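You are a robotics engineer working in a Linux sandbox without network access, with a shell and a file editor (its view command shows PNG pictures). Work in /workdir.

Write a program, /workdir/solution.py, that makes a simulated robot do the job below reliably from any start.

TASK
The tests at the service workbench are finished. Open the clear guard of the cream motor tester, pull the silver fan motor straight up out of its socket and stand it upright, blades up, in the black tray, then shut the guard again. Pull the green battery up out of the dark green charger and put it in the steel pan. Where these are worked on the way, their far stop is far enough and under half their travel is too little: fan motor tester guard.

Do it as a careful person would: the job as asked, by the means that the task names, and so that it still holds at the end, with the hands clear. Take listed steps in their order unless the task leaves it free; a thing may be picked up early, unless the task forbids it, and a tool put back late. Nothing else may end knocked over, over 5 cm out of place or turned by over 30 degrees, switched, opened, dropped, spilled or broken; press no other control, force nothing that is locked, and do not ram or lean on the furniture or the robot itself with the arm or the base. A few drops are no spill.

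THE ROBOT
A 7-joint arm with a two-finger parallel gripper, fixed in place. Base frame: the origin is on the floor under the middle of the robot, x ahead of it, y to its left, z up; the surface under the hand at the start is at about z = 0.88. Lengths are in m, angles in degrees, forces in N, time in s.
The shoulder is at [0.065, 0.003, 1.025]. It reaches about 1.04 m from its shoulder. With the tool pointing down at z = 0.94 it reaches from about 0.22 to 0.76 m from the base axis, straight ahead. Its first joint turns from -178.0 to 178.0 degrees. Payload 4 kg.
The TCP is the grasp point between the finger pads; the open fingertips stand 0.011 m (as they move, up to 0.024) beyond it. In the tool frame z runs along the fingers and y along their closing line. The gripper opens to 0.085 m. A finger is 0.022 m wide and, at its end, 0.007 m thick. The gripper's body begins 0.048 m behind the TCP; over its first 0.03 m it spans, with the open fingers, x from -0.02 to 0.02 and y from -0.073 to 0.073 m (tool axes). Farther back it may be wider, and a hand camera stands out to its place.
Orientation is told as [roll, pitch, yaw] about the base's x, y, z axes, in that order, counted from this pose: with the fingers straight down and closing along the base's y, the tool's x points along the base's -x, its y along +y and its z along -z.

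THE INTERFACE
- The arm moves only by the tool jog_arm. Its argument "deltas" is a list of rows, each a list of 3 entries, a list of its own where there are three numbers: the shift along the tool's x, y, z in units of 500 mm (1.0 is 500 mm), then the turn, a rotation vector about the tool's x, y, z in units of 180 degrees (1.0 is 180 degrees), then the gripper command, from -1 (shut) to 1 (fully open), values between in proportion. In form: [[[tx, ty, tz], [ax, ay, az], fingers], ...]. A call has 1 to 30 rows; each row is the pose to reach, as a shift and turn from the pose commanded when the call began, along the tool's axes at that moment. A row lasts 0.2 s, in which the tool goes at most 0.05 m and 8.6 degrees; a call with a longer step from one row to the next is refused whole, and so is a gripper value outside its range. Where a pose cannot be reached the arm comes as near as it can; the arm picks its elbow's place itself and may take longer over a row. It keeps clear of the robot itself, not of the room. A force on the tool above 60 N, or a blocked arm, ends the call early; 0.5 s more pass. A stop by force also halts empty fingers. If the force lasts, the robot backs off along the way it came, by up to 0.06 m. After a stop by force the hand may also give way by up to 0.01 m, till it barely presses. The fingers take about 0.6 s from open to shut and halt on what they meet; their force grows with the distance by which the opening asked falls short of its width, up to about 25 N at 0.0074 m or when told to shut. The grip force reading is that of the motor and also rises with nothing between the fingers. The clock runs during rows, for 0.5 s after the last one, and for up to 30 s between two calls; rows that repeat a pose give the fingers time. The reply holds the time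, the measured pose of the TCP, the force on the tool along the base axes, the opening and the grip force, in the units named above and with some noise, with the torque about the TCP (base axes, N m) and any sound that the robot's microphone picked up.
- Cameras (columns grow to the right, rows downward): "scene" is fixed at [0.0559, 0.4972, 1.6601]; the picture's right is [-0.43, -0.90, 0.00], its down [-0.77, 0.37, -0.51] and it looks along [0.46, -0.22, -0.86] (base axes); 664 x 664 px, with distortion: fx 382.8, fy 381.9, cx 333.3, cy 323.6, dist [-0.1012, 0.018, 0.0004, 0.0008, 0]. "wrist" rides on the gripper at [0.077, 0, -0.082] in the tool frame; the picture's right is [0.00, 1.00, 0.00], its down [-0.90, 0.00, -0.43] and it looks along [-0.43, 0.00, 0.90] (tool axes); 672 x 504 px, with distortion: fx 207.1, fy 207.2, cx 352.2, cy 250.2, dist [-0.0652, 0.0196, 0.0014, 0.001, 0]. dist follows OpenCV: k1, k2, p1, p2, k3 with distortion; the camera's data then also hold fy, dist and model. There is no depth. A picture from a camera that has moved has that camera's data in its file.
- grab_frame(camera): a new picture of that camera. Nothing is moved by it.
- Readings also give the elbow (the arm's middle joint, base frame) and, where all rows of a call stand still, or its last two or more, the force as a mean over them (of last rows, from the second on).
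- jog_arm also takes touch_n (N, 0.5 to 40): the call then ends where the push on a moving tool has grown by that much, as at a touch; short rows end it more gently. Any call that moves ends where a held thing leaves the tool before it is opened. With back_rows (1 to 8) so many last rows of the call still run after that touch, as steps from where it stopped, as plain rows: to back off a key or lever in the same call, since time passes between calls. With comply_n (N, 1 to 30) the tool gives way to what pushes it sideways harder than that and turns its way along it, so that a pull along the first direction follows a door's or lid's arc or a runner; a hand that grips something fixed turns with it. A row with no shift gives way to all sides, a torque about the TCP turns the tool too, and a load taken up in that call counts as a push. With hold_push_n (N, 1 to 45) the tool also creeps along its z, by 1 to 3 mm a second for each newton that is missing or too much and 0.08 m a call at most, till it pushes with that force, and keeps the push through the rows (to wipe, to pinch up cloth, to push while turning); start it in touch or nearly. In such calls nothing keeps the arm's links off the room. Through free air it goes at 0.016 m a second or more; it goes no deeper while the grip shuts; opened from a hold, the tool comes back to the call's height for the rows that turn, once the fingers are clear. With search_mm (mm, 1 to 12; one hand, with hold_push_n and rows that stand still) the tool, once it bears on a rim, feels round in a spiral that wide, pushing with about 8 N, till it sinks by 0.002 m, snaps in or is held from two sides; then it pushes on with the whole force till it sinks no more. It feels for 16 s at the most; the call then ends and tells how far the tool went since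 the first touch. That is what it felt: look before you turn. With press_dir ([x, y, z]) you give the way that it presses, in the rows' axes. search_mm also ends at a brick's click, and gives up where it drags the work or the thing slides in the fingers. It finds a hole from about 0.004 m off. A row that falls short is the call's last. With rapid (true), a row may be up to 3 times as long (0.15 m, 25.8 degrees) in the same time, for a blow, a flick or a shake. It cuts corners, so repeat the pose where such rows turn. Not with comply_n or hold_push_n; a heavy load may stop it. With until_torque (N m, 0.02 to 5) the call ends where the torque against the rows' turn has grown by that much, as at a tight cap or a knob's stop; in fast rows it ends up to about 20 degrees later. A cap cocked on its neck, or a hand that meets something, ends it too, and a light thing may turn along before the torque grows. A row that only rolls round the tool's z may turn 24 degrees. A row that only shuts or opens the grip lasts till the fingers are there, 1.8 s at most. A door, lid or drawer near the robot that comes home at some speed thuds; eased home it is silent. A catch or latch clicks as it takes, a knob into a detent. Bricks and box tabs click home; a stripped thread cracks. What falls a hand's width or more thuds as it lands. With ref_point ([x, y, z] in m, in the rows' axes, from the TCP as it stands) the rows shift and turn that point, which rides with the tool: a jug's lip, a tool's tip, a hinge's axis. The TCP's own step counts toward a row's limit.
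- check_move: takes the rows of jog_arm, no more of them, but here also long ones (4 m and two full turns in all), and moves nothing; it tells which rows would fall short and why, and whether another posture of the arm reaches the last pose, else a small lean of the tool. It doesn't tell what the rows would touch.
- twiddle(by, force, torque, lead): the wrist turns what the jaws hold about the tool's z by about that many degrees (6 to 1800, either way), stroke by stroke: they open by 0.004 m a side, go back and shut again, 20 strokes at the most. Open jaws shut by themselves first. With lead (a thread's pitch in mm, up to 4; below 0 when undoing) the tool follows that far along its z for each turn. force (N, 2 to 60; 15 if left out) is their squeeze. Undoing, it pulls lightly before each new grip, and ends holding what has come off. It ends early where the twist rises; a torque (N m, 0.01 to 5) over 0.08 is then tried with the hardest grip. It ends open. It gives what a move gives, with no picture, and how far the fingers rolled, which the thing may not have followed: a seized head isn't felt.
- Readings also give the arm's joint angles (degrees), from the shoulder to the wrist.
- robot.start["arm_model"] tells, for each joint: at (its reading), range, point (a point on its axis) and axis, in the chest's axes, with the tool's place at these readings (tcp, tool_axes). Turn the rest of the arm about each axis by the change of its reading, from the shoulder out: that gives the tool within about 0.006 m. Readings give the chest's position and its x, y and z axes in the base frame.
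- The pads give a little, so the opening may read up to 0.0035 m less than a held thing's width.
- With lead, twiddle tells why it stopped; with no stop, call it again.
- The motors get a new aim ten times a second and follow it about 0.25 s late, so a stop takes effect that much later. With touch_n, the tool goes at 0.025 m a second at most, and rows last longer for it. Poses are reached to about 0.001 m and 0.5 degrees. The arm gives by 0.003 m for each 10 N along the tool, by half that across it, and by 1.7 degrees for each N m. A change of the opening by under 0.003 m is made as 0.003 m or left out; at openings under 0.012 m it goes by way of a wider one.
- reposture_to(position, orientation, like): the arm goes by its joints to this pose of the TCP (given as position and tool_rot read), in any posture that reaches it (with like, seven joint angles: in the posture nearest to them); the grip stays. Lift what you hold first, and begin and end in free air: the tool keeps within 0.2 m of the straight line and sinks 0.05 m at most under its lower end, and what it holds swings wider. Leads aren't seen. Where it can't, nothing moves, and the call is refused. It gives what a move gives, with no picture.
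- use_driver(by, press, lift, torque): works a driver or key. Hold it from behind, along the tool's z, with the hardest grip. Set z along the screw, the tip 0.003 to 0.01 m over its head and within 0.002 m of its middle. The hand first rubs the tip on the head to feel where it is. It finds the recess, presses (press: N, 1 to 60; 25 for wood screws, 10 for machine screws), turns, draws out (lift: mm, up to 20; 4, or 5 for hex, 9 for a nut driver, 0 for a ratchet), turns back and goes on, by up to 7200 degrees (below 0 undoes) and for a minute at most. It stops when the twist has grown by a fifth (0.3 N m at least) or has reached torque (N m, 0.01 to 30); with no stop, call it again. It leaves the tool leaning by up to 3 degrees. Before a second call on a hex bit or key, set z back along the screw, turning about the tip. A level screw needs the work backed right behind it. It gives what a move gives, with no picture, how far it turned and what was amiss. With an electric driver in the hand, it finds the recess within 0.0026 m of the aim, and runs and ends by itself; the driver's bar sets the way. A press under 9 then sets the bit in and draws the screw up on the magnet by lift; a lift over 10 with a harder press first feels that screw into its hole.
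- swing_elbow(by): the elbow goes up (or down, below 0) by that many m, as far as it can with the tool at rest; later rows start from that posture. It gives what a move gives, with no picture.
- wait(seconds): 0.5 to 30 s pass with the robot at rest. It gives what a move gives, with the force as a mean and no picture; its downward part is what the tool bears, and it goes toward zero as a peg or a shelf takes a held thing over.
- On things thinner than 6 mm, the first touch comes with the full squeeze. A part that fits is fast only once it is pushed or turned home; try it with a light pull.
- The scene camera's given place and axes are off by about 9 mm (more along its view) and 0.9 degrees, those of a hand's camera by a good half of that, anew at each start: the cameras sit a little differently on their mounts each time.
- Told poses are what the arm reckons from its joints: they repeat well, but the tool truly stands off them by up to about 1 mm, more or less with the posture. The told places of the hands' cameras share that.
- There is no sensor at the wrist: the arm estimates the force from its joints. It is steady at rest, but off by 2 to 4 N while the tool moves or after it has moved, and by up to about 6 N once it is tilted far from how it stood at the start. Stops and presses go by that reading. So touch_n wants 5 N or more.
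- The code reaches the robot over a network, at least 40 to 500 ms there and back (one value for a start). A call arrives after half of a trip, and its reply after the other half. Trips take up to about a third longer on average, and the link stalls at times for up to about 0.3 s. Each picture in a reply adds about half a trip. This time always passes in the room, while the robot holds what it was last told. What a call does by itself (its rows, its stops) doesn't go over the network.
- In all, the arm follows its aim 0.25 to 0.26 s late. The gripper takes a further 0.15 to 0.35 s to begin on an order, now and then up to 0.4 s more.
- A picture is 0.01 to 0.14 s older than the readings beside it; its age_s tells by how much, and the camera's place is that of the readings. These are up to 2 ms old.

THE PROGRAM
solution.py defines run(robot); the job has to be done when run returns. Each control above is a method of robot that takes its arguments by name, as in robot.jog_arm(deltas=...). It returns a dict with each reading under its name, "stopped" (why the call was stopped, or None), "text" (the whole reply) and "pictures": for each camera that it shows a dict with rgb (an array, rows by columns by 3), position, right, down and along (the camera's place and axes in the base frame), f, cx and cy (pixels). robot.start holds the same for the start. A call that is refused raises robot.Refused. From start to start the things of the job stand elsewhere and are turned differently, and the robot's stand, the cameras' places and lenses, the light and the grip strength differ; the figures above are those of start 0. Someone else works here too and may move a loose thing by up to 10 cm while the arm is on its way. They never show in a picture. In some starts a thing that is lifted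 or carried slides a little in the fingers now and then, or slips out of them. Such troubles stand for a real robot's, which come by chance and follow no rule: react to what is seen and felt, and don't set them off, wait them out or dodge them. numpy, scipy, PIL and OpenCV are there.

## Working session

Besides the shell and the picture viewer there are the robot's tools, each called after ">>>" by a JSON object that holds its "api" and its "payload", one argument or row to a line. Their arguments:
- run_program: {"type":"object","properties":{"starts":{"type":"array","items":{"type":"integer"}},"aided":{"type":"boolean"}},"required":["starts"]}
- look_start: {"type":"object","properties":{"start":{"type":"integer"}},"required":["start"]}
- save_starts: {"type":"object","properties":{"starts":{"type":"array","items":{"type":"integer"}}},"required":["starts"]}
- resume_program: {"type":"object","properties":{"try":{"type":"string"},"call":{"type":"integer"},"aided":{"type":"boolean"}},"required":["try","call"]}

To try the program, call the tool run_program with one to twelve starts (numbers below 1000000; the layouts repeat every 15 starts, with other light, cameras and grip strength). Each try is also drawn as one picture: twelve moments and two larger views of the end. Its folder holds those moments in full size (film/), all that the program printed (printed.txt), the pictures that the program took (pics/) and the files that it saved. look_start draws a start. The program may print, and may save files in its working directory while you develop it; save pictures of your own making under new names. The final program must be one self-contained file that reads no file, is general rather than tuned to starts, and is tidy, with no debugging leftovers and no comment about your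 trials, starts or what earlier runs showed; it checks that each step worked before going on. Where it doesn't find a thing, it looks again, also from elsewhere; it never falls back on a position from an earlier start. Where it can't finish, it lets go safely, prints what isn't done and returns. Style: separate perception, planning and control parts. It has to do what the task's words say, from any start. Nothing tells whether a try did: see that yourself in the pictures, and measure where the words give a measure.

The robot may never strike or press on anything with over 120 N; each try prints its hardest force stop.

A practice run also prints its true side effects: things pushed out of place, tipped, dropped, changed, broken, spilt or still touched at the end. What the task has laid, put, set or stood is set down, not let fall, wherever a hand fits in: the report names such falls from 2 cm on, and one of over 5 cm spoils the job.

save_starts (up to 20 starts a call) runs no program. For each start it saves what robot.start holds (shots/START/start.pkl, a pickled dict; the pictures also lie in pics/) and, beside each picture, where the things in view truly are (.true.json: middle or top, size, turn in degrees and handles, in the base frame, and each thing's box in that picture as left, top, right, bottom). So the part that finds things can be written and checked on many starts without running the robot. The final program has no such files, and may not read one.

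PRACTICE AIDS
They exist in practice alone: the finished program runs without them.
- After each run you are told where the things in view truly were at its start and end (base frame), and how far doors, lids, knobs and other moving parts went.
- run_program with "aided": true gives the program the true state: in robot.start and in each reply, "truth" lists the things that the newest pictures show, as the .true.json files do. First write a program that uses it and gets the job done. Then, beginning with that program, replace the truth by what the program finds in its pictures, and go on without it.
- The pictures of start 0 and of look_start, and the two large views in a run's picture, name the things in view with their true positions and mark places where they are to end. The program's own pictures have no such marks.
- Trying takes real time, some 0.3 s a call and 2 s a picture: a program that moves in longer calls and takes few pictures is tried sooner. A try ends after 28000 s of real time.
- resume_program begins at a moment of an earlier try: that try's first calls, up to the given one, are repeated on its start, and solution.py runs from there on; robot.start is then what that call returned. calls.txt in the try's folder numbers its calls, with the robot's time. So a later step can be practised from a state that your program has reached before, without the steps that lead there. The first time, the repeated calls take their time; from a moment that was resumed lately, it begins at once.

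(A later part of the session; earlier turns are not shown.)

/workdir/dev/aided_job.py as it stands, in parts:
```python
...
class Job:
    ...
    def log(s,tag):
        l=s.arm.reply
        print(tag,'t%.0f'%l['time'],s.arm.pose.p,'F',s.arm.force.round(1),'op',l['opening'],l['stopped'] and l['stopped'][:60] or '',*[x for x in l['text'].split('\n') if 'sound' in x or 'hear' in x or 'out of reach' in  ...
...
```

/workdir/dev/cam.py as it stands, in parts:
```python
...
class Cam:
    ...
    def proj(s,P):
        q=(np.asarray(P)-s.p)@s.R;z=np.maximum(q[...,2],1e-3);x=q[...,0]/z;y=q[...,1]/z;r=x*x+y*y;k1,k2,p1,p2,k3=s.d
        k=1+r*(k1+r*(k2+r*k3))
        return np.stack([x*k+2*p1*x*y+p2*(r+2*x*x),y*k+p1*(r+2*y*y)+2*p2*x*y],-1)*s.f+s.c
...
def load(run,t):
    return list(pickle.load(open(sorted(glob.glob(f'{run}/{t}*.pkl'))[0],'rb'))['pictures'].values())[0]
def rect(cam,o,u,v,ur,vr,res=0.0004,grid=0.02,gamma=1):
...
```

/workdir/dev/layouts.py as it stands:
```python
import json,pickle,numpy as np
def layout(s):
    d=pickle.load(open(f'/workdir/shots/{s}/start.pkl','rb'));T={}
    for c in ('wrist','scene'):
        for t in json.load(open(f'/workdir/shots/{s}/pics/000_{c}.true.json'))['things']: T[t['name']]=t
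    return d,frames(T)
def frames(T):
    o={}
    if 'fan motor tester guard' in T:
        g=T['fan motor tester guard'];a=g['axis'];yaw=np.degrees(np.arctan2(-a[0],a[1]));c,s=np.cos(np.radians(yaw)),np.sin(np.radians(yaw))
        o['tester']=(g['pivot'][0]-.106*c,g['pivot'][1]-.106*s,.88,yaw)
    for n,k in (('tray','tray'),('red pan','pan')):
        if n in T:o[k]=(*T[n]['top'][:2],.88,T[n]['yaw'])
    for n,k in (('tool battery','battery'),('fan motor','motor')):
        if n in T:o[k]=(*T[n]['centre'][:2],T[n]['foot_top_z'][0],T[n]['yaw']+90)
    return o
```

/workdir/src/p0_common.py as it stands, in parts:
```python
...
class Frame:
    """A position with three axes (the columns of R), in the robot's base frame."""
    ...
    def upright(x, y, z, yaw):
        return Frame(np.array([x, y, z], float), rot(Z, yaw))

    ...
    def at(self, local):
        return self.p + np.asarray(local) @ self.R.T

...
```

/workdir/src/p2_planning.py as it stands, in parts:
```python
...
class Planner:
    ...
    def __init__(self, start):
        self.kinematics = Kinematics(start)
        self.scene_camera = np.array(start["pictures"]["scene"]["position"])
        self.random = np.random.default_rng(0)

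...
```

>>> {"api": "run_program", "payload": {
  "starts": [2,4,5,7,8,9],
  "aided": true
}}

```text
start 2: the program ran to its end; ended at 175 s after 100 calls; force stops 0; side effects: none; picture: runs/017_start2/film.png
truly, at the start (base frame, m): fan motor tester guard middle [0.46, -0.47, 1.0], turned to -0.0 degrees (shut 0.0, open 95.0); fan motor middle [0.46, -0.475, 0.959], turned -180.0 degrees; tray top [0.294, -0.179, 0.884], turned 106.0 degrees; tool battery middle [0.105, -0.6, 0.94], turned -180.0 degrees; red pan top [0.054, -0.337, 0.884], turned 149.0 degrees; deli tray middle [0.294, -0.179, 0.9], turned 106.0 degrees; fan motor tester power switch middle [0.36, -0.305, 0.936], turned to -7.0 degrees (shut -7.0, open 7.0); fan motor tester test key middle [0.42, -0.305, 0.934], slid to -0.0 (shut 0.0, open 0.003)
truly, at the end (base frame, m): fan motor tester guard middle [0.46, -0.47, 1.0], turned to -0.0 degrees (shut 0.0, open 95.0); fan motor middle [0.297, -0.182, 0.913], turned -64.0 degrees; tray top [0.297, -0.175, 0.884], turned 110.0 degrees; tool battery middle [0.053, -0.338, 0.909], turned 150.0 degrees; red pan top [0.054, -0.337, 0.884], turned 149.0 degrees; drip pan middle [0.054, -0.337, 0.907], turned 149.0 degrees; battery charger power switch middle [-0.045, -0.555, 0.921], turned to -7.0 degrees (shut -7.0, open 7.0); fan motor blades middle [0.297, -0.182, 0.95], turned to -32.4 degrees (shut 0.0, open 360.0); temperature logger middle [-0.167, -0.215, 0.891], turned -177.0 degrees; fan motor tester power switch middle [0.36, -0.305, 0.936], turned to -7.0 degrees (shut -7.0, open 7.0); deli tray middle [0.297, -0.175, 0.9], turned 110.0 degrees; temperature logger middle [-0.227, -0.215, 0.891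], turned -177.0 degrees; fan motor tester test key middle [0.42, -0.305, 0.934], slid to -0.0 (shut 0.0, open 0.003); temperature logger middle [-0.287, -0.215, 0.891], turned -175.0 degrees
truly, parts that move: fan motor tester guard turns from 0 (shut) to 95 (open) degrees: -0 at the start, -0 to 95 on the way, -0 at the end; fan motor tester power switch turns from -7 (shut) to 7 (open) degrees: -7 at the start, -7 to -7 on the way, -7 at the end; fan motor tester test key slides from 0 (shut) to 3 (open) mm: -0 at the start, -0 to -0 on the way, -0 at the end; fan motor blades turns from 0 (shut) to 360 (open) degrees: 0 at the start, -32.4 to 0 on the way, -32.4 at the end; flaring tool screw turns from 0 (shut) to 720 (open) degrees: 0 at the start, 0 to 0 on the way, 0 at the end; flaring tool clamp turns from 0 (shut) to 110 (open) degrees: -0 at the start, -0 to -0 on the way, -0 at the end; flaring tool wing nut turns from 0 (shut) to 180 (open) degrees: 0 at the start, 0 to 0 on the way, 0 at the end; battery charger power switch turns from -7 (shut) to 7 (open) degrees: -7 at the start, -7 to -7 on the way, -7 at the end
safety 0.22
[ 8  1 27] 1; [ 9  1 27] 1; [ 8 -1 27] 3; [ 7  1 27] 2; side -82 touch True dz 3.0
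   motor [0.301, -0.179, 0.915] -65.0 tilt 3
   motor [0.297, -0.182, 0.913] -64.0 tilt 0
MOVED tray [ 0.294 -0.179  0.88 ] [ 0.297 -0.175  0.88 ] 4 t 145.2 tcp [ 0.105 -0.567  1.108]
[-3  0 12] 0; [-6  1 35] 0; [-6  0 36] 0; touch True dz 25.3

start 4: the program ran to its end; ended at 191 s after 106 calls; force stops 0; side effects: none; picture: runs/017_start4/film.png
truly, at the start (base frame, m): fan motor tester guard middle [0.51, -0.47, 1.0], turned to -0.0 degrees (shut 0.0, open 95.0); fan motor middle [0.51, -0.475, 0.959], turned -180.0 degrees; tray top [0.36, -0.205, 0.884], turned 14.0 degrees; tool battery middle [0.155, -0.6, 0.94], turned -180.0 degrees; red pan top [0.088, -0.301, 0.884], turned -159.0 degrees; deli tray middle [0.36, -0.205, 0.9], turned 14.0 degrees; fan motor tester test key middle [0.47, -0.305, 0.934], slid to -0.0 (shut 0.0, open 0.003); fan motor tester power switch middle [0.41, -0.305, 0.936], turned to -7.0 degrees (shut -7.0, open 7.0)
truly, at the end (base frame, m): fan motor tester guard middle [0.51, -0.47, 1.0], turned to -0.0 degrees (shut 0.0, open 95.0); fan motor middle [0.366, -0.203, 0.913], turned -172.0 degrees; tray top [0.36, -0.204, 0.884], turned 14.0 degrees; tool battery middle [0.089, -0.302, 0.909], turned 120.0 degrees; red pan top [0.088, -0.301, 0.884], turned -159.0 degrees; drip pan middle [0.088, -0.301, 0.907], turned -159.0 degrees; battery charger power switch middle [0.005, -0.555, 0.921], turned to -7.0 degrees (shut -7.0, open 7.0); fan motor blades middle [0.366, -0.203, 0.95], turned to 23.9 degrees (shut 0.0, open 360.0); temperature logger middle [-0.15, -0.165, 0.891], turned -177.0 degrees; deli tray middle [0.36, -0.204, 0.9], turned 14.0 degrees; fan motor tester power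 switch middle [0.41, -0.305, 0.936], turned to -7.0 degrees (shut -7.0, open 7.0); temperature logger middle [-0.21, -0.165, 0.891], turned -177.0 degrees; fan motor tester test key middle [0.47, -0.305, 0.934], slid to -0.0 (shut 0.0, open 0.003); temperature logger middle [-0.27, -0.165, 0.891], turned -175.0 degrees
truly, parts that move: fan motor tester guard turns from 0 (shut) to 95 (open) degrees: -0 at the start, -0 to 95 on the way, -0 at the end; fan motor tester test key slides from 0 (shut) to 3 (open) mm: -0 at the start, -0 to -0 on the way, -0 at the end; fan motor tester power switch turns from -7 (shut) to 7 (open) degrees: -7 at the start, -7 to -7 on the way, -7 at the end; fan motor blades turns from 0 (shut) to 360 (open) degrees: 0 at the start, -1.4 to 23.9 on the way, 23.9 at the end; flaring tool screw turns from 0 (shut) to 720 (open) degrees: 0 at the start, 0 to 0 on the way, 0 at the end; battery charger power switch turns from -7 (shut) to 7 (open) degrees: -7 at the start, -7 to -7 on the way, -7 at the end; flaring tool clamp turns from 0 (shut) to 110 (open) degrees: -0 at the start, -0 to -0 on the way, -0 at the end; flaring tool wing nut turns from 0 (shut) to 180 (open) degrees: 0 at the start, 0 to 0 on the way, 0 at the end
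safety 0.34
[ 8  0 25] 1; [ 9  0 25] 0; [ 8 -1 26] 1; [ 8 -1 25] 1; side -98 touch True dz -0.7
   motor [0.363, -0.211, 0.913] -175.0 tilt 0
   motor [0.366, -0.203, 0.913] -172.0 tilt 0
[-2 -1 12] 0; [-3  0 12] 0; [-3  0 13] 1; touch True dz 1.5

start 5: the program ran to its end; ended at 146 s after 95 calls; force stops 0; side effects: tool battery was let fall 3 cm into its place; picture: runs/017_start5/film.png
truly, at the start (base frame, m): fan motor tester guard middle [0.52, 0.46, 1.0], turned to -0.0 degrees (shut 0.0, open 95.0); fan motor middle [0.525, 0.46, 0.959], turned -90.0 degrees; tray top [0.203, 0.432, 0.884], turned 102.0 degrees; tool battery middle [0.65, 0.105, 0.94], turned -90.0 degrees; red pan top [0.336, 0.167, 0.884], turned -23.0 degrees; battery charger power switch middle [0.605, -0.045, 0.921], turned to -7.0 degrees (shut -7.0, open 7.0); logger reader read key middle [0.435, -0.365, 0.924], slid to -0.0 (shut 0.0, open 0.003); temperature logger middle [0.265, -0.143, 0.891], turned -87.0 degrees; temperature logger middle [0.265, -0.203, 0.891], turned -85.0 degrees; temperature logger middle [0.265, -0.083, 0.891], turned -87.0 degrees; temperature logger middle [0.265, -0.263, 0.891], turned -92.0 degrees; logger reader print key middle [0.435, -0.418, 0.924], slid to -0.0 (shut 0.0, open 0.003); logger reader power switch middle [0.435, -0.47, 0.926], turned to -7.0 degrees (shut -7.0, open 7.0); drip pan middle [0.336, 0.167, 0.907], turned -23.0 degrees
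truly, at the end (base frame, m): fan motor tester guard middle [0.52, 0.46, 1.0], turned to -0.0 degrees (shut 0.0, open 95.0); fan motor middle [0.195, 0.44, 0.913], turned -82.0 degrees; tool battery middle [0.585, 0.114, 0.95], turned -92.0 degrees; red pan top [0.336, 0.167, 0.884], turned -23.0 degrees; battery charger power switch middle [0.605, -0.045, 0.921], turned to -7.0 degrees (shut -7.0, open 7.0); drip pan middle [0.336, 0.167, 0.907], turned -23.0 degrees; fan motor tester power switch middle [0.355, 0.36, 0.936], turned to -7.0 degrees (shut -7.0, open 7.0); fan motor tester test key middle [0.355, 0.42, 0.934], slid to -0.0 (shut 0.0, open 0.003); temperature logger middle [0.265, -0.083, 0.891], turned -87.0 degrees; temperature logger middle [0.265, -0.143, 0.891], turned -87.0 degrees; temperature logger middle [0.265, -0.203, 0.891], turned -85.0 degrees
truly, parts that move: fan motor tester guard turns from 0 (shut) to 95 (open) degrees: -0 at the start, -0 to 95 on the way, -0 at the end; battery charger power switch turns from -7 (shut) to 7 (open) degrees: -7 at the start, -7 to -7 on the way, -7 at the end; logger reader read key slides from 0 (shut) to 3 (open) mm: -0 at the start, -0 to -0 on the way, -0 at the end; logger reader print key slides from 0 (shut) to 3 (open) mm: -0 at the start, -0 to -0 on the way, -0 at the end; logger reader power switch turns from -7 (shut) to 7 (open) degrees: -7 at the start, -7 to -7 on the way, -7 at the end; fan motor tester power switch turns from -7 (shut) to 7 (open) degrees: -7 at the start, -7 to -7 on the way, -7 at the end; fan motor blades turns from 0 (shut) to 360 (open) degrees: 0 at the start, 0 to 26.6 on the way, 26.6 at the end; fan motor tester test key slides from 0 (shut) to 3 (open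) mm: -0 at the start, -0 to -0 on the way, -0 at the end
safety 0.37
[ 9  0 26] 1; [ 9  0 26] 1; [10  0 27] 1; [ 8  0 26] 2; side -98 touch True dz 2.4
   motor [0.211, 0.438, 0.914] -87.0 tilt 2
   motor [0.195, 0.44, 0.913] -82.0 tilt 0
[-3  0 12] 0; [-3  0 12] 0; FAILED carry t145 [0.552 0.124 1.001] F [-0.8  0.2 -0.2] op 0.0 stopped in row 6: the held thing left the tool; the commande
UNFINISHED carry
   motor [0.195, 0.44, 0.913] -82.0 tilt 0
   ttery [0.585, 0.114, 0.95] -92.0 tilt 18

start 7: the program ran to its end; ended at 160 s after 99 calls; force stops 0; side effects: none; picture: runs/017_start7/film.png
truly, at the start (base frame, m): fan motor tester guard middle [0.52, 0.41, 1.0], turned to -0.0 degrees (shut 0.0, open 95.0); fan motor middle [0.525, 0.41, 0.959], turned -90.0 degrees; tray top [0.21, 0.376, 0.884], turned -173.0 degrees; tool battery middle [0.65, 0.055, 0.94], turned -90.0 degrees; red pan top [0.317, 0.041, 0.884], turned 32.0 degrees; drip pan middle [0.317, 0.041, 0.907], turned 32.0 degrees; temperature logger middle [0.265, -0.139, 0.891], turned -87.0 degrees; battery charger power switch middle [0.605, -0.095, 0.921], turned to -7.0 degrees (shut -7.0, open 7.0); temperature logger middle [0.265, -0.199, 0.891], turned -87.0 degrees; fan motor tester power switch middle [0.355, 0.31, 0.936], turned to -7.0 degrees (shut -7.0, open 7.0); temperature logger middle [0.265, -0.259, 0.891], turned -85.0 degrees; fan motor tester test key middle [0.355, 0.37, 0.934], slid to -0.0 (shut 0.0, open 0.003); temperature logger middle [0.265, -0.319, 0.891], turned -92.0 degrees; fan motor blades middle [0.525, 0.41, 0.996], turned to 0.0 degrees (shut 0.0, open 360.0)
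truly, at the end (base frame, m): fan motor tester guard middle [0.52, 0.41, 1.0], turned to -0.0 degrees (shut 0.0, open 95.0); fan motor middle [0.204, 0.383, 0.913], turned -105.0 degrees; tray top [0.174, 0.383, 0.884], turned 179.0 degrees; tool battery middle [0.318, 0.042, 0.909], turned 180.0 degrees; drip pan middle [0.317, 0.041, 0.907], turned 32.0 degrees; temperature logger middle [0.265, -0.139, 0.891], turned -87.0 degrees; fan motor tester power switch middle [0.355, 0.31, 0.936], turned to -7.0 degrees (shut -7.0, open 7.0); temperature logger middle [0.265, -0.199, 0.891], turned -87.0 degrees; battery charger power switch middle [0.605, -0.095, 0.921], turned to -7.0 degrees (shut -7.0, open 7.0); fan motor tester test key middle [0.355, 0.37, 0.934], slid to -0.0 (shut 0.0, open 0.003); temperature logger middle [0.265, -0.259, 0.891], turned -85.0 degrees; fan motor blades middle [0.204, 0.383, 0.95], turned to 38.3 degrees (shut 0.0, open 360.0); temperature logger middle [0.265, -0.319, 0.891], turned -92.0 degrees; deli tray middle [0.174, 0.383, 0.9], turned 179.0 degrees
truly, parts that move: fan motor tester guard turns from 0 (shut) to 95 (open) degrees: -0 at the start, -0 to 95 on the way, -0 at the end; battery charger power switch turns from -7 (shut) to 7 (open) degrees: -7 at the start, -7 to -7 on the way, -7 at the end; fan motor tester power switch turns from -7 (shut) to 7 (open) degrees: -7 at the start, -7 to -7 on the way, -7 at the end; fan motor tester test key slides from 0 (shut) to 3 (open) mm: -0 at the start, -0 to -0 on the way, -0 at the end; fan motor blades turns from 0 (shut) to 360 (open) degrees: 0 at the start, 0 to 38.3 on the way, 38.3 at the end; flaring tool screw turns from 0 (shut) to 720 (open) degrees: 0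 at the start, 0 to 0 on the way, 0 at the end; flaring tool clamp turns from 0 (shut) to 110 (open) degrees: -0 at the start, -0 to -0 on the way, -0 at the end
safety 0.44
[ 9  1 26] 1; [ 9  0 25] 1; [10  0 26] 1; [10  0 25] 1; side 172 touch True dz -1.5
   motor [0.234, 0.379, 0.913] -91.0 tilt 0
MOVED tray [0.21  0.376 0.88 ] [0.174 0.383 0.88 ] -8 t 84.6 tcp [0.125 0.38  0.964]
   motor [0.204, 0.383, 0.913] -105.0 tilt 0
[-2  0 12] 0; [-3  0 12] 0; [-3 -1 12] 1; touch True dz 1.1

start 8: the program ran to its end; ended at 184 s after 101 calls; force stops 0; side effects: none; picture: runs/017_start8/film.png
truly, at the start (base frame, m): fan motor tester guard middle [0.52, 0.46, 1.0], turned to -0.0 degrees (shut 0.0, open 95.0); fan motor middle [0.525, 0.46, 0.959], turned -90.0 degrees; tray top [0.225, 0.467, 0.884], turned -169.0 degrees; tool battery middle [0.65, 0.105, 0.94], turned -90.0 degrees; red pan top [0.25, 0.132, 0.884], turned 80.0 degrees; battery charger power switch middle [0.605, -0.045, 0.921], turned to -7.0 degrees (shut -7.0, open 7.0); drip pan middle [0.25, 0.132, 0.907], turned 80.0 degrees; temperature logger middle [0.265, -0.072, 0.891], turned -87.0 degrees; fan motor tester power switch middle [0.355, 0.36, 0.936], turned to -7.0 degrees (shut -7.0, open 7.0); temperature logger middle [0.265, -0.132, 0.891], turned -87.0 degrees; fan motor blades middle [0.525, 0.46, 0.996], turned to 0.0 degrees (shut 0.0, open 360.0); fan motor tester test key middle [0.355, 0.42, 0.934], slid to -0.0 (shut 0.0, open 0.003); temperature logger middle [0.265, -0.192, 0.891], turned -85.0 degrees
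truly, at the end (base frame, m): fan motor tester guard middle [0.52, 0.46, 1.0], turned to -0.0 degrees (shut 0.0, open 95.0); fan motor middle [0.231, 0.471, 0.913], turned 17.0 degrees; tray top [0.226, 0.467, 0.884], turned -169.0 degrees; tool battery middle [0.25, 0.132, 0.909], turned -180.0 degrees; drip pan middle [0.25, 0.132, 0.907], turned 79.0 degrees; temperature logger middle [0.265, -0.072, 0.891], turned -87.0 degrees; fan motor tester power switch middle [0.355, 0.36, 0.936], turned to -7.0 degrees (shut -7.0, open 7.0); temperature logger middle [0.265, -0.132, 0.891], turned -87.0 degrees; fan motor tester test key middle [0.355, 0.42, 0.934], slid to -0.0 (shut 0.0, open 0.003); fan motor blades middle [0.231, 0.471, 0.95], turned to -25.5 degrees (shut 0.0, open 360.0); temperature logger middle [0.265, -0.192, 0.891], turned -85.0 degrees; deli tray middle [0.226, 0.467, 0.9], turned -169.0 degrees; battery charger power switch middle [0.605, -0.045, 0.921], turned to -7.0 degrees (shut -7.0, open 7.0); temperature logger middle [0.265, -0.252, 0.891], turned -92.0 degrees
truly, parts that move: fan motor tester guard turns from 0 (shut) to 95 (open) degrees: -0 at the start, -0 to 95 on the way, -0 at the end; battery charger power switch turns from -7 (shut) to 7 (open) degrees: -7 at the start, -7 to -7 on the way, -7 at the end; fan motor tester power switch turns from -7 (shut) to 7 (open) degrees: -7 at the start, -7 to -7 on the way, -7 at the end; fan motor blades turns from 0 (shut) to 360 (open) degrees: 0 at the start, -25.5 to 1.3 on the way, -25.5 at the end; fan motor tester test key slides from 0 (shut) to 3 (open) mm: -0 at the start, -0 to -0 on the way, -0 at the end; flaring tool screw turns from 0 (shut) to 720 (open) degrees: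 0 at the start, 0 to 0 on the way, 0 at the end; flaring tool clamp turns from 0 (shut) to 110 (open) degrees: -0 at the start, -0 to -0 on the way, -0 at the end; flaring tool wing nut turns from 0 (shut) to 180 (open) degrees: 0 at the start, 0 to 0 on the way, 0 at the end
[ 8  0 26] 1; [ 9  0 26] 1; [10 -1 27] 1; [ 9  0 26] 1; side -82 touch True dz -0.2
   motor [0.223, 0.475, 0.913] 19.0 tilt 1
   motor [0.231, 0.471, 0.913] 17.0 tilt 0
[-2  0 12] 0; [-2 -1 12] 0; [-3 -1 12] 0; touch True dz 1.2

start 9: the program ran to its end; ended at 185 s after 101 calls; force stops 0; side effects: none; picture: runs/017_start9/film.png
truly, at the start (base frame, m): fan motor tester guard middle [0.46, -0.47, 1.0], turned to -0.0 degrees (shut 0.0, open 95.0); fan motor middle [0.46, -0.475, 0.959], turned -180.0 degrees; tray top [0.55, -0.185, 0.884], turned -7.0 degrees; tool battery middle [0.105, -0.6, 0.94], turned -180.0 degrees; red pan top [0.168, -0.193, 0.884], turned -143.0 degrees; deli tray middle [0.55, -0.185, 0.9], turned -7.0 degrees; fan motor tester test key middle [0.42, -0.305, 0.934], slid to -0.0 (shut 0.0, open 0.003); flaring tool screw middle [0.78, -0.245, 1.023], turned to 0.0 degrees (shut 0.0, open 720.0); fan motor tester power switch middle [0.36, -0.305, 0.936], turned to -7.0 degrees (shut -7.0, open 7.0)
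truly, at the end (base frame, m): fan motor tester guard middle [0.46, -0.47, 1.0], turned to -0.0 degrees (shut 0.0, open 95.0); fan motor middle [0.542, -0.182, 0.913], turned 176.0 degrees; tray top [0.55, -0.184, 0.884], turned -7.0 degrees; tool battery middle [0.167, -0.193, 0.909], turned 60.0 degrees; drip pan middle [0.168, -0.193, 0.907], turned -143.0 degrees; fan motor tester power switch middle [0.36, -0.305, 0.936], turned to -7.0 degrees (shut -7.0, open 7.0); temperature logger middle [-0.069, -0.215, 0.891], turned -177.0 degrees; fan motor tester test key middle [0.42, -0.305, 0.934], slid to -0.0 (shut 0.0, open 0.003); temperature logger middle [-0.129, -0.215, 0.891], turned -177.0 degrees; fan motor blades middle [0.542, -0.182, 0.95], turned to -25.6 degrees (shut 0.0, open 360.0); temperature logger middle [-0.189, -0.215, 0.891], turned -175.0 degrees; deli tray middle [0.55, -0.184, 0.9], turned -7.0 degrees
truly, parts that move: fan motor tester guard turns from 0 (shut) to 95 (open) degrees: -0 at the start, -0 to 95 on the way, -0 at the end; fan motor tester test key slides from 0 (shut) to 3 (open) mm: -0 at the start, -0 to -0 on the way, -0 at the end; flaring tool screw turns from 0 (shut) to 720 (open) degrees: 0 at the start, 0 to 0 on the way, 0 at the end; fan motor tester power switch turns from -7 (shut) to 7 (open) degrees: -7 at the start, -7 to -7 on the way, -7 at the end; fan motor blades turns from 0 (shut) to 360 (open) degrees: 0 at the start, -25.6 to 0 on the way, -25.6 at the end; flaring tool clamp turns from 0 (shut) to 110 (open) degrees: -0 at the start, -0 to -0 on the way, -0 at the end; flaring tool wing nut turns from 0 (shut) to 180 (open) degrees: 0 at the start, 0 to 0 on the way, 0 at the end; flaring tool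 wing nut collar slides from 0 (shut) to 8 (open) mm: 0 at the start, 0 to 0 on the way, 0 at the end
[ 8  0 25] 1; [ 9  0 25] 1; [ 9  0 24] 1; [ 9  1 25] 1; side -82 touch True dz -0.5
   motor [0.549, -0.193, 0.913] -177.0 tilt 0
   motor [0.542, -0.182, 0.913] 176.0 tilt 0
[-3  0 13] 0; [-3 -1 12] 0; [-2  0 12] 0; touch True dz 1.4
```

```bash
cd /workdir && cat > dev/show2.py <<'E'
import pickle,sys,numpy as np,cv2,glob
n=int(sys.argv[1]); sc=float(sys.argv[2]); ims=[]
for t in sys.argv[3:]:
    for f in sorted(glob.glob(f'/workdir/runs/{t}.pkl')):
        im=list(pickle.load(open(f,'rb'))['pictures'].values())[0]['rgb'][...,::-1].copy()
        im=cv2.resize(im,None,fx=sc,fy=sc,interpolation=cv2.INTER_AREA if sc<1 else cv2.INTER_CUBIC)
        cv2.putText(im,f[14:-4],(5,16),0,.5,(0,0,255),1); ims.append(im)
H=max(i.shape[0] for i in ims);W=max(i.shape[1] for i in ims)
ims=[cv2.copyMakeBorder(i,0,H-i.shape[0],0,W-i.shape[1],0) for i in ims]
while len(ims)%n: ims.append(ims[0]*0)
cv2.imwrite('/workdir/dev/v.png',np.vstack([np.hstack(ims[i:i+n]) for i in range(0,len(ims),n)]))
E
python dev/show2.py 3 1 '017_start2/00*' '017_start5/02*' '017_start8/07*' '017_start4/*look_pan' '017_start9/*look_battery' '017_start7/*motor_done' '017_start5/*fail' '017_start9/04*' '017_start4/*bat_pre'
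```

```text
(no output)
```

View /workdir/dev/v.png

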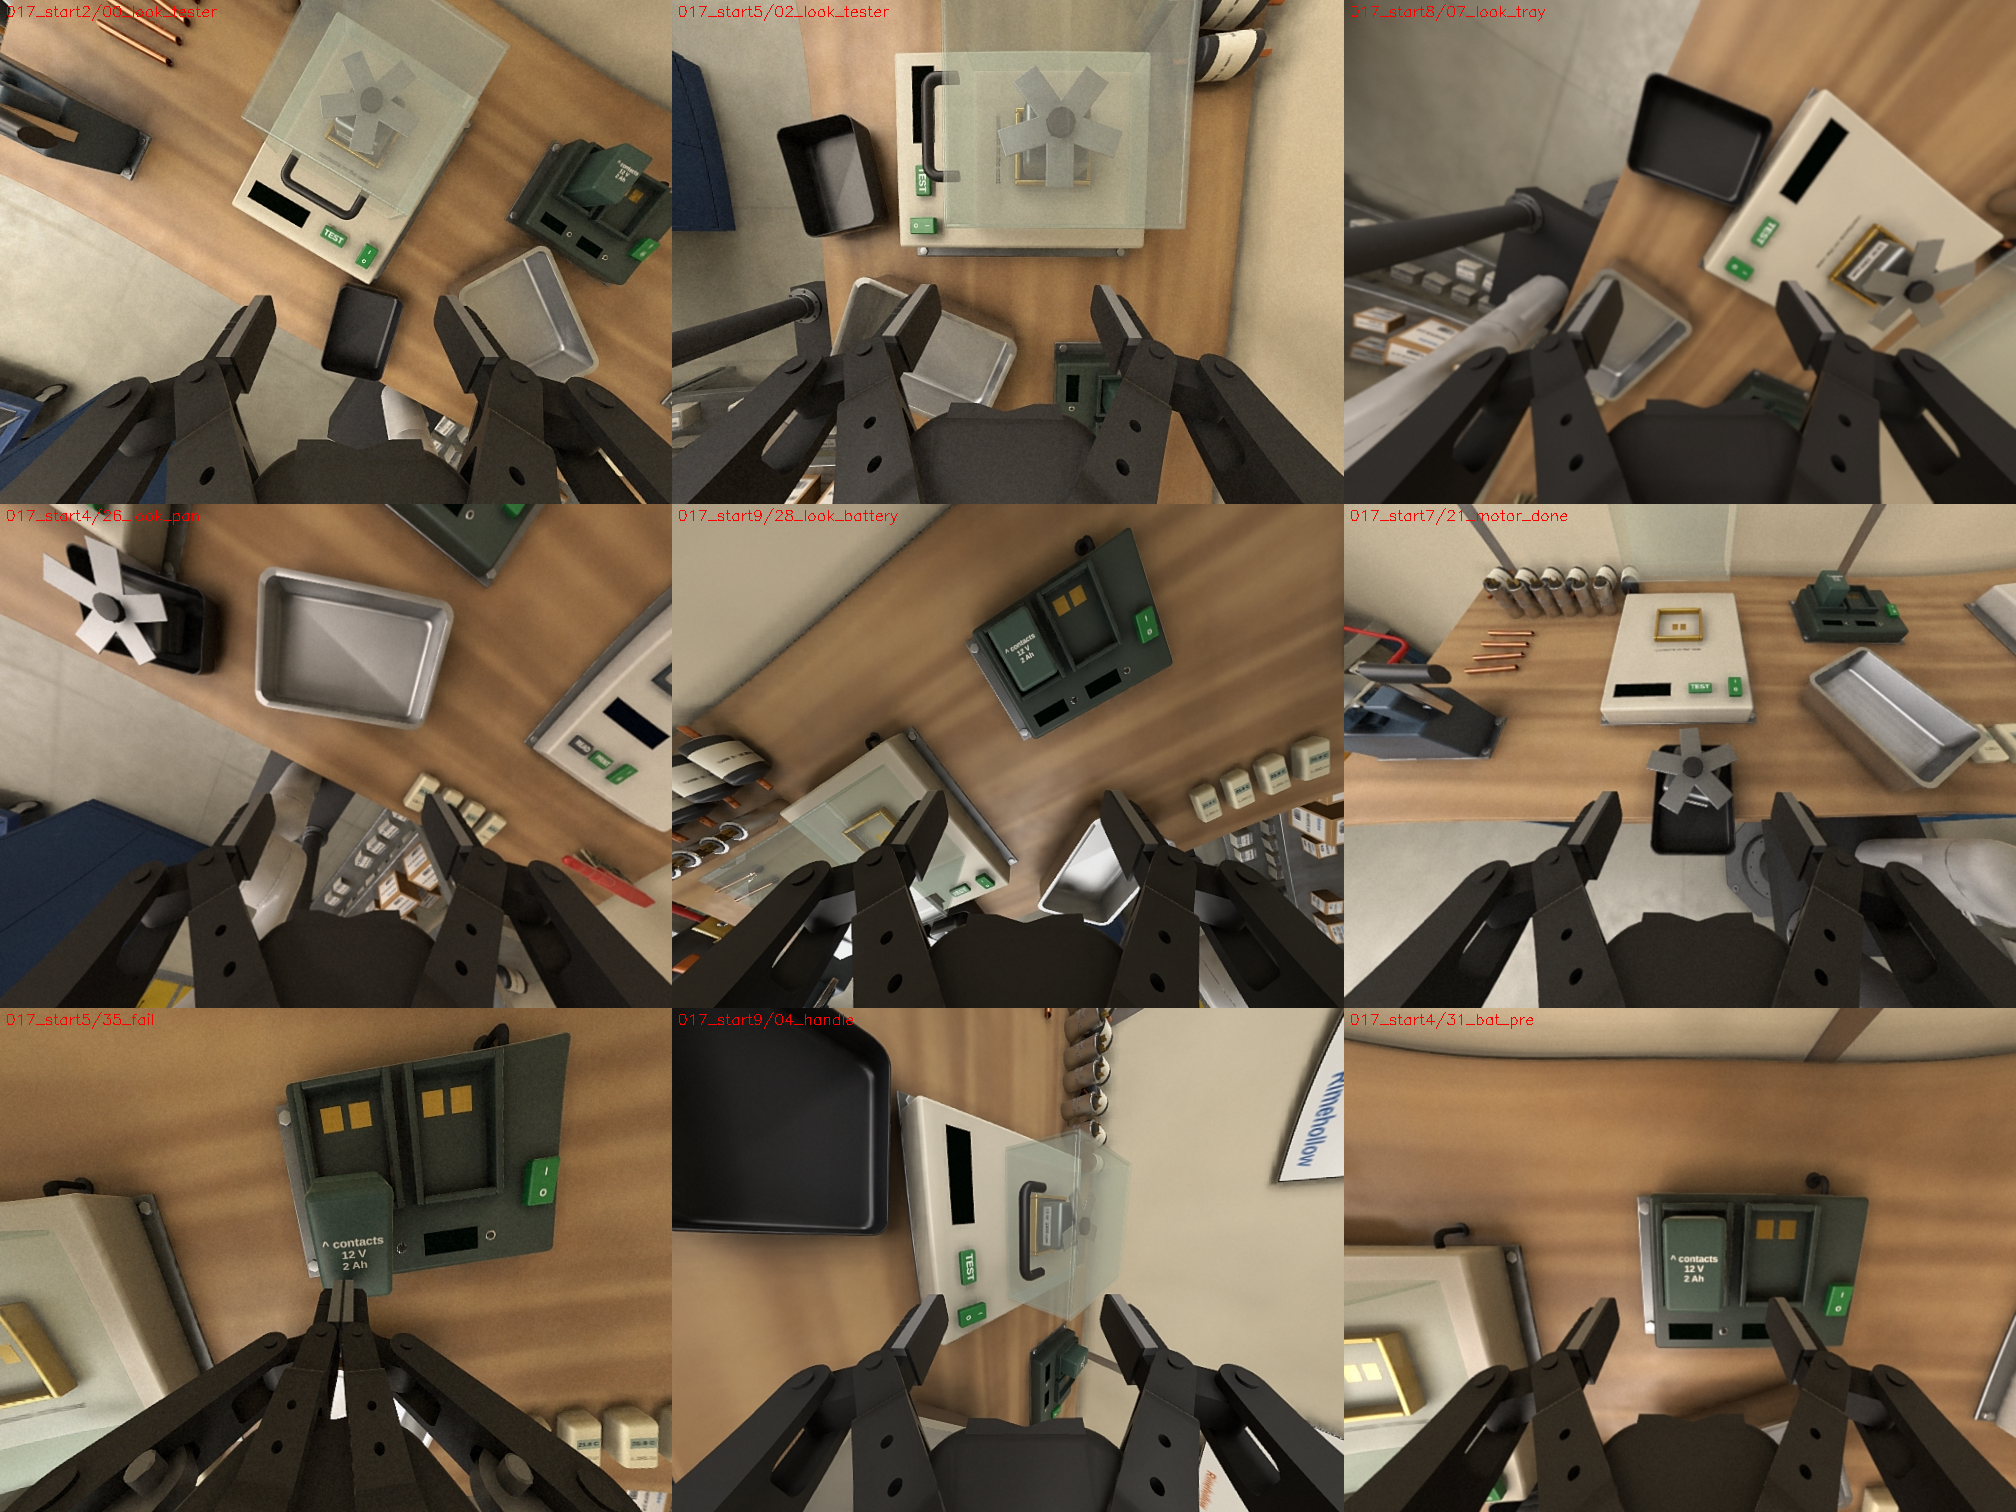

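```bash
cd /workdir && cat > dev/data.py <<'E'
import sys,glob,pickle,re;sys.path.insert(0,'/workdir/dev')
from layouts import *
from cam import *
exec(open('/workdir/src/p0_common.py').read())
def shots(pat):
    for f in sorted(glob.glob(f'/workdir/runs/{pat}.pkl')):
        d=pickle.load(open(f,'rb'))
        if 'all' not in d: continue
        d['name']=f[14:-4]; d['kind'],d['pic']=list(d['pictures'].items())[0]
        s=int(re.search(r'start(\d+)',f).group(1)); d['start']=s
        d['F']={k:Frame.upright(*v) for k,v in frames(d['all']).items()}
        d['F']['charger']=d['F']['tester']@Frame.upright(.125,-.355,0,0)
        yield d
E
cat > dev/r1.py <<'E'
from data import *
def one(pat,k,z,ur,vr,res,g=1):
    d=next(shots(pat));F=d['F'][k];c=Cam(d['pic'])
    return rect(c,F.at([0,0,z]),F.R[:,0],F.R[:,1],ur,vr,res=res,gamma=g)
a=one('017_start4/31*','charger',.035,(-.1,.08),(-.2,.06),.0004,.6)
b=one('017_start4/31*','charger',.085,(-.06,.06),(-.2,.06),.0004,.6)
c=one('017_start4/26*','pan',.055,(-.14,.14),(-.13,.13),.0004)
d=one('017_start9/07*','tray',.041,(-.1,.1),(-.13,.13),.0004,.5)
e=one('017_start4/09*','tester',.116,(-.08,.08),(-.13,.13),.0004)
f=one('017_start4/07*','tester',.05,(-.22,.14),(-.14,.14),.0004)[:650]
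g=one('017_start4/21*','tester',.05,(-.22,.04),(-.14,.14),.0004)[:650]
r1=np.hstack([a,b,c,d]);r2=np.hstack([e,f,g]);W=max(r1.shape[1],r2.shape[1])
cv2.imwrite('/workdir/dev/v.png',np.vstack([cv2.copyMakeBorder(r,0,0,0,W-r.shape[1],0) for r in (r1,r2)]))
E
cd dev && python r1.py
```

```text
(no output)
```

View /workdir/dev/v.png

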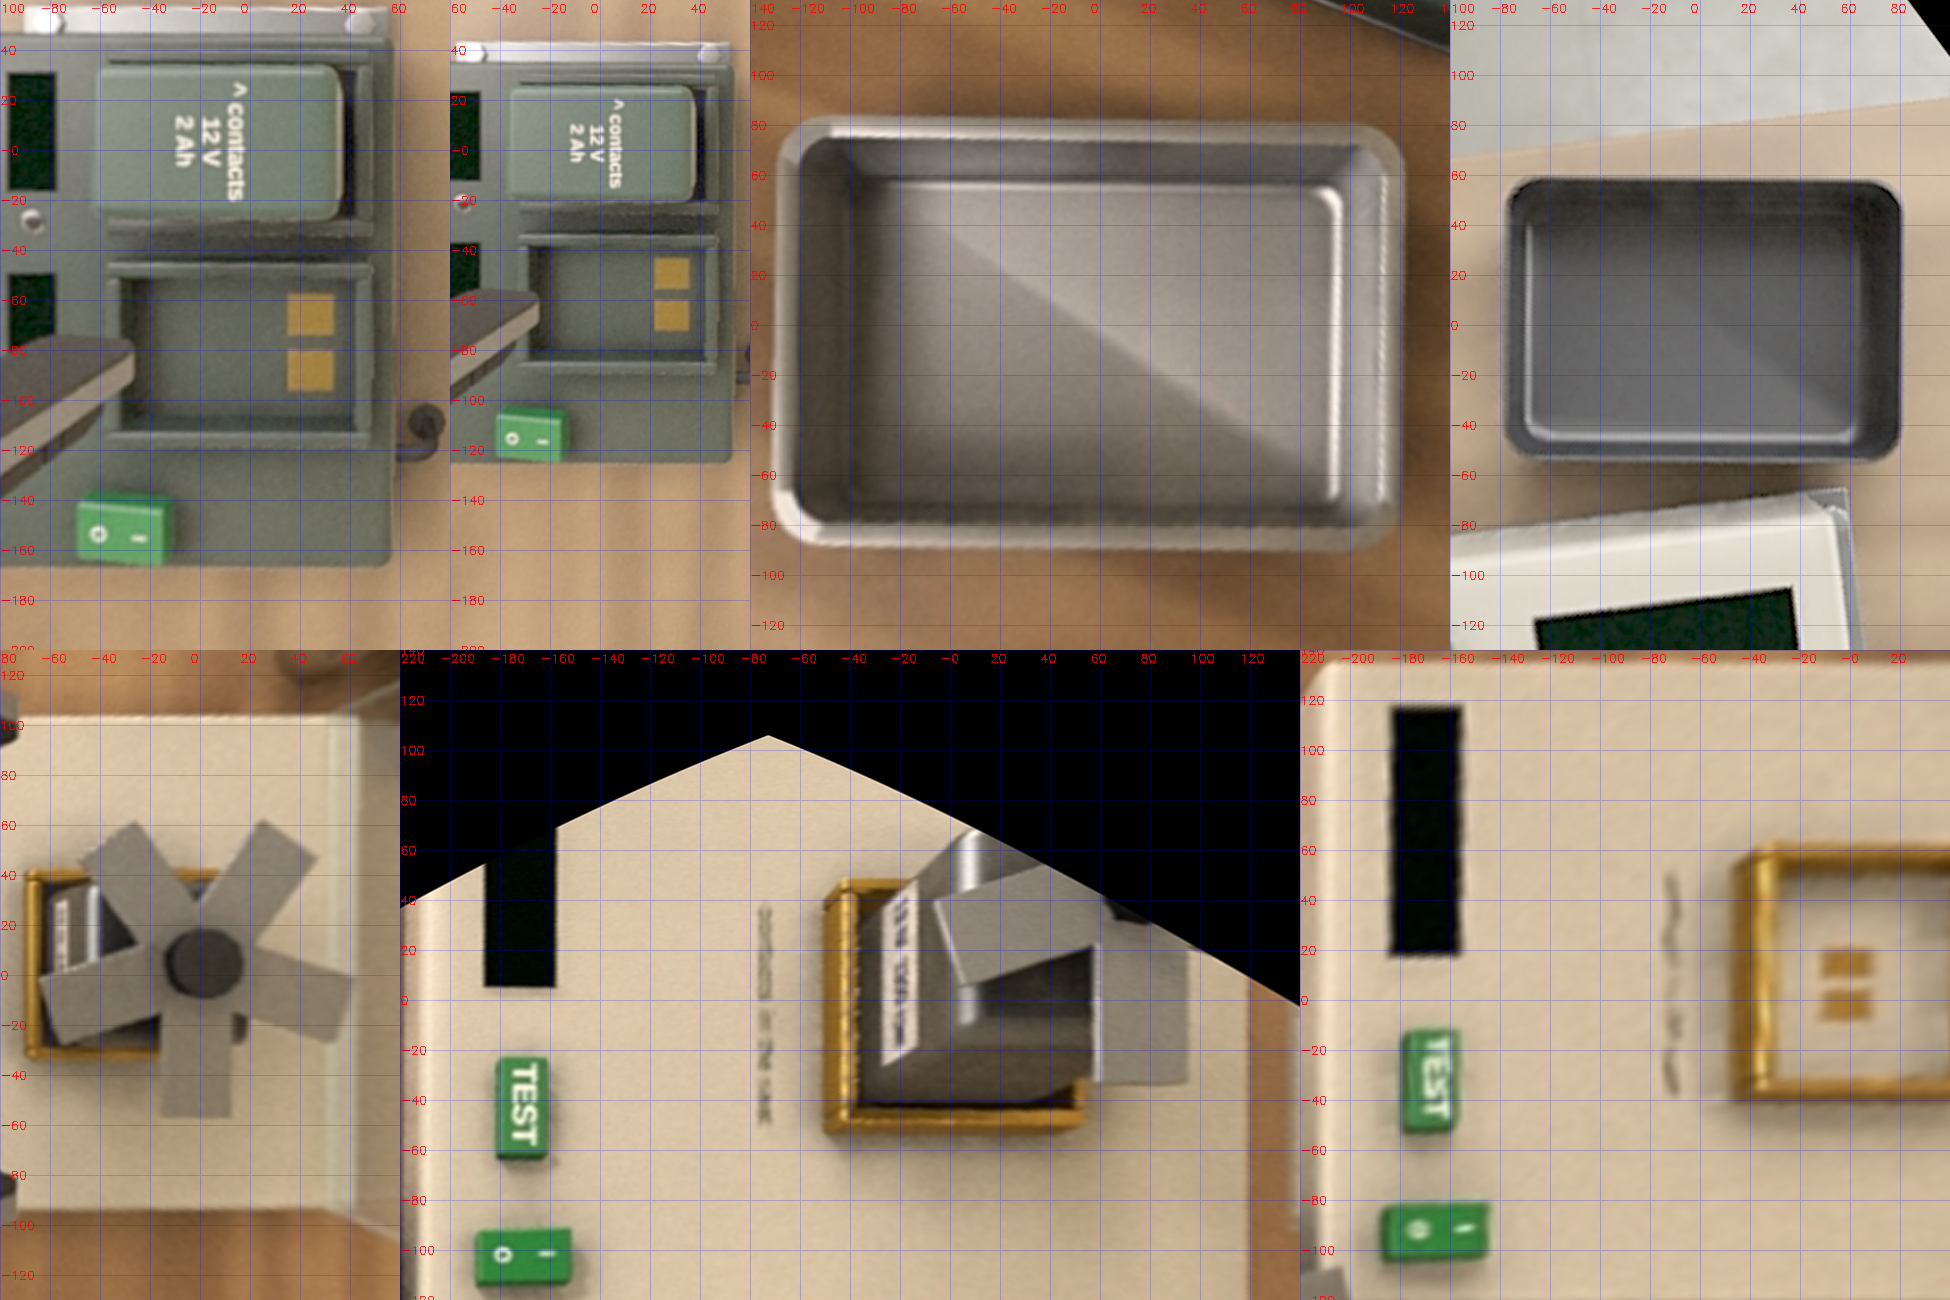

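```bash
cd /workdir/dev && cat > c1.py <<'E'
from data import *
def grid(x0,x1,y0,y1,z,n=4): return np.array([(x,y,z) for x in np.linspace(x0,x1,n) for y in np.linspace(y0,y1,n)])
P={'deck':('tester',grid(-.198,-.194,-.1,.1,.05)),'display':('tester',grid(-.173,-.167,.04,.08,.05)),'key':('tester',grid(-.17,-.17,-.1,-.1,.058)),
'charger':('charger',grid(-.01,.035,-.15,-.135,.035)),'battery':('battery',np.vstack([grid(-.028,-.022,-.012,.012,.05),grid(.022,.028,-.012,.012,.05)])),
'tray':('tray',grid(-.05,.05,-.035,.035,.03)),'pan':('pan',grid(-.09,.09,-.055,.055,.04)),'hub':('motor',grid(-.002,.002,-.002,.002,.073)),'blade':('motor',grid(-.004,.004,-.045,-.035,.066))}
def wood(rgb):
    L=np.log(cv2.blur(rgb,(5,5))[::4,::4].reshape(-1,3)+8.);w=L[:,0]-L[:,2]
    ok=(w>.45)&(L[:,1]>3.6)&(L[:,0]-L[:,1]>.12)
    return np.median(L[ok],0),ok.mean()
out={k:[] for k in list(P)+['wood']}
for pat in ('01[357]*/*look_tray','01[357]*/*look_pan','01[357]*/*look_battery','01[357]*/*motor_hi','01[357]*/*bat_hi','01[357]*/00*'):
  for d in shots(pat):
    c=Cam(d['pic']);w,fr=wood(c.rgb);L=np.log(cv2.blur(c.rgb,(3,3))+8.)-w
    out['wood'].append([[w[0]-w[1],w[2]-w[1],w[1]]])
    for k,(f,pts) in P.items():
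        if k in('hub','blade') and 'motor_hi' not in d['name']: continue
        if k=='tray' and int(d['name'].split('/')[1][:2])>12: continue
        if k=='display' and '/00' in d['name']: continue
        uv=c.proj(d['F'][f].at(pts))
        if (uv[:,0]<30).any() or (uv[:,0]>640).any() or (uv[:,1]<5).any() or (uv[:,1]>275).any() or np.linalg.norm(d['F'][f].p-c.p)>.45: continue
        v=L[uv[:,1].round().astype(int),uv[:,0].round().astype(int)]
        out[k].append(np.c_[v[:,0]-v[:,1],v[:,2]-v[:,1],v[:,1]])
for k,v in out.items():
    a=np.vstack(v);print('%8s n=%3d'%(k,len(v)),*[np.percentile(a[:,i],[3,20,50,80,97]).round(2) for i in range(3)])
for s in range(15):
    d,L=layout(s);print(s,*[(lambda w:(np.round([w[0][0]-w[0][1],w[0][2]-w[0][1],w[0][1],w[1]],2)))(wood(d['pictures'][c]['rgb'])) for c in('scene','wrist')])
E
python c1.py
```

```text
    deck n= 15 [-0.5  -0.22 -0.21 -0.2  -0.19] [0.11 0.23 0.24 0.25 0.27] [0.01 0.44 0.51 0.58 0.63]
 display n=  5 [-0.85 -0.75 -0.71 -0.62 -0.62] [-0.07 -0.02 -0.    0.05  0.11] [-2.26 -2.2  -2.15 -2.11 -2.01]
     key n= 16 [-1.3  -1.23 -1.06 -0.86 -0.67] [-0.39 -0.35 -0.26 -0.13 -0.01] [0.06 0.13 0.19 0.23 0.39]
 charger n= 25 [-0.35 -0.34 -0.32 -0.31 -0.3 ] [0.17 0.19 0.2  0.21 0.22] [-0.7  -0.6  -0.55 -0.51 -0.47]
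 battery n= 26 [-0.47 -0.45 -0.44 -0.43 -0.4 ] [0.18 0.19 0.21 0.22 0.23] [-0.27 -0.23 -0.2  -0.16 -0.12]
    tray n= 12 [-0.26 -0.24 -0.23 -0.21 -0.18] [0.26 0.31 0.33 0.35 0.36] [-1.44 -1.11 -0.81 -0.73 -0.49]
     pan n= 12 [-0.26 -0.24 -0.23 -0.21 -0.19] [0.23 0.27 0.3  0.33 0.34] [-0.35 -0.14  0.09  0.28  0.46]
     hub n= 12 [-0.23 -0.21 -0.2  -0.19 -0.17] [0.22 0.24 0.25 0.27 0.29] [-0.79 -0.77 -0.74 -0.71 -0.63]
   blade n= 12 [-0.22 -0.21 -0.2  -0.19 -0.18] [0.19 0.2  0.21 0.22 0.23] [-0.02  0.02  0.04  0.07  0.09]
    wood n= 72 [0.19 0.25 0.27 0.29 0.31] [-0.41 -0.4  -0.38 -0.36 -0.33] [4.59 4.65 4.74 4.8  4.91]
0 [ 0.28 -0.36  4.8   0.24] [ 0.27 -0.39  4.74  0.25]
1 [ 0.24 -0.36  4.65  0.28] [ 0.19 -0.32  4.79  0.13]
2 [ 0.29 -0.41  4.65  0.22] [ 0.28 -0.41  4.77  0.19]
3 [ 0.21 -0.33  4.73  0.17] [ 0.24 -0.39  4.69  0.33]
4 [ 0.25 -0.36  4.49  0.24] [ 0.29 -0.37  4.79  0.18]
5 [ 0.29 -0.43  4.65  0.26] [ 0.29 -0.4   4.72  0.41]
6 [ 0.29 -0.39  4.61  0.28] [ 0.27 -0.39  4.74  0.3 ]
7 [ 0.26 -0.35  4.6   0.17] [ 0.27 -0.35  4.88  0.3 ]
8 [ 0.29 -0.38  4.71  0.25] [ 0.29 -0.38  4.7   0.37]
9 [ 0.26 -0.34  4.53  0.23] [ 0.24 -0.34  4.8   0.19]
10 [ 0.26 -0.36  4.83  0.27] [ 0.25 -0.34  4.94  0.3 ]
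11 [ 0.25 -0.34  4.56  0.25] [ 0.28 -0.41  4.55  0.41]
12 [ 0.3  -0.4   4.64  0.25] [ 0.27 -0.39  4.93  0.2 ]
13 [ 0.2  -0.32  4.48  0.19] [ 0.19 -0.3   4.74  0.22]
14 [ 0.3  -0.43  4.9   0.25] [ 0.3  -0.42  4.83  0.39]
```

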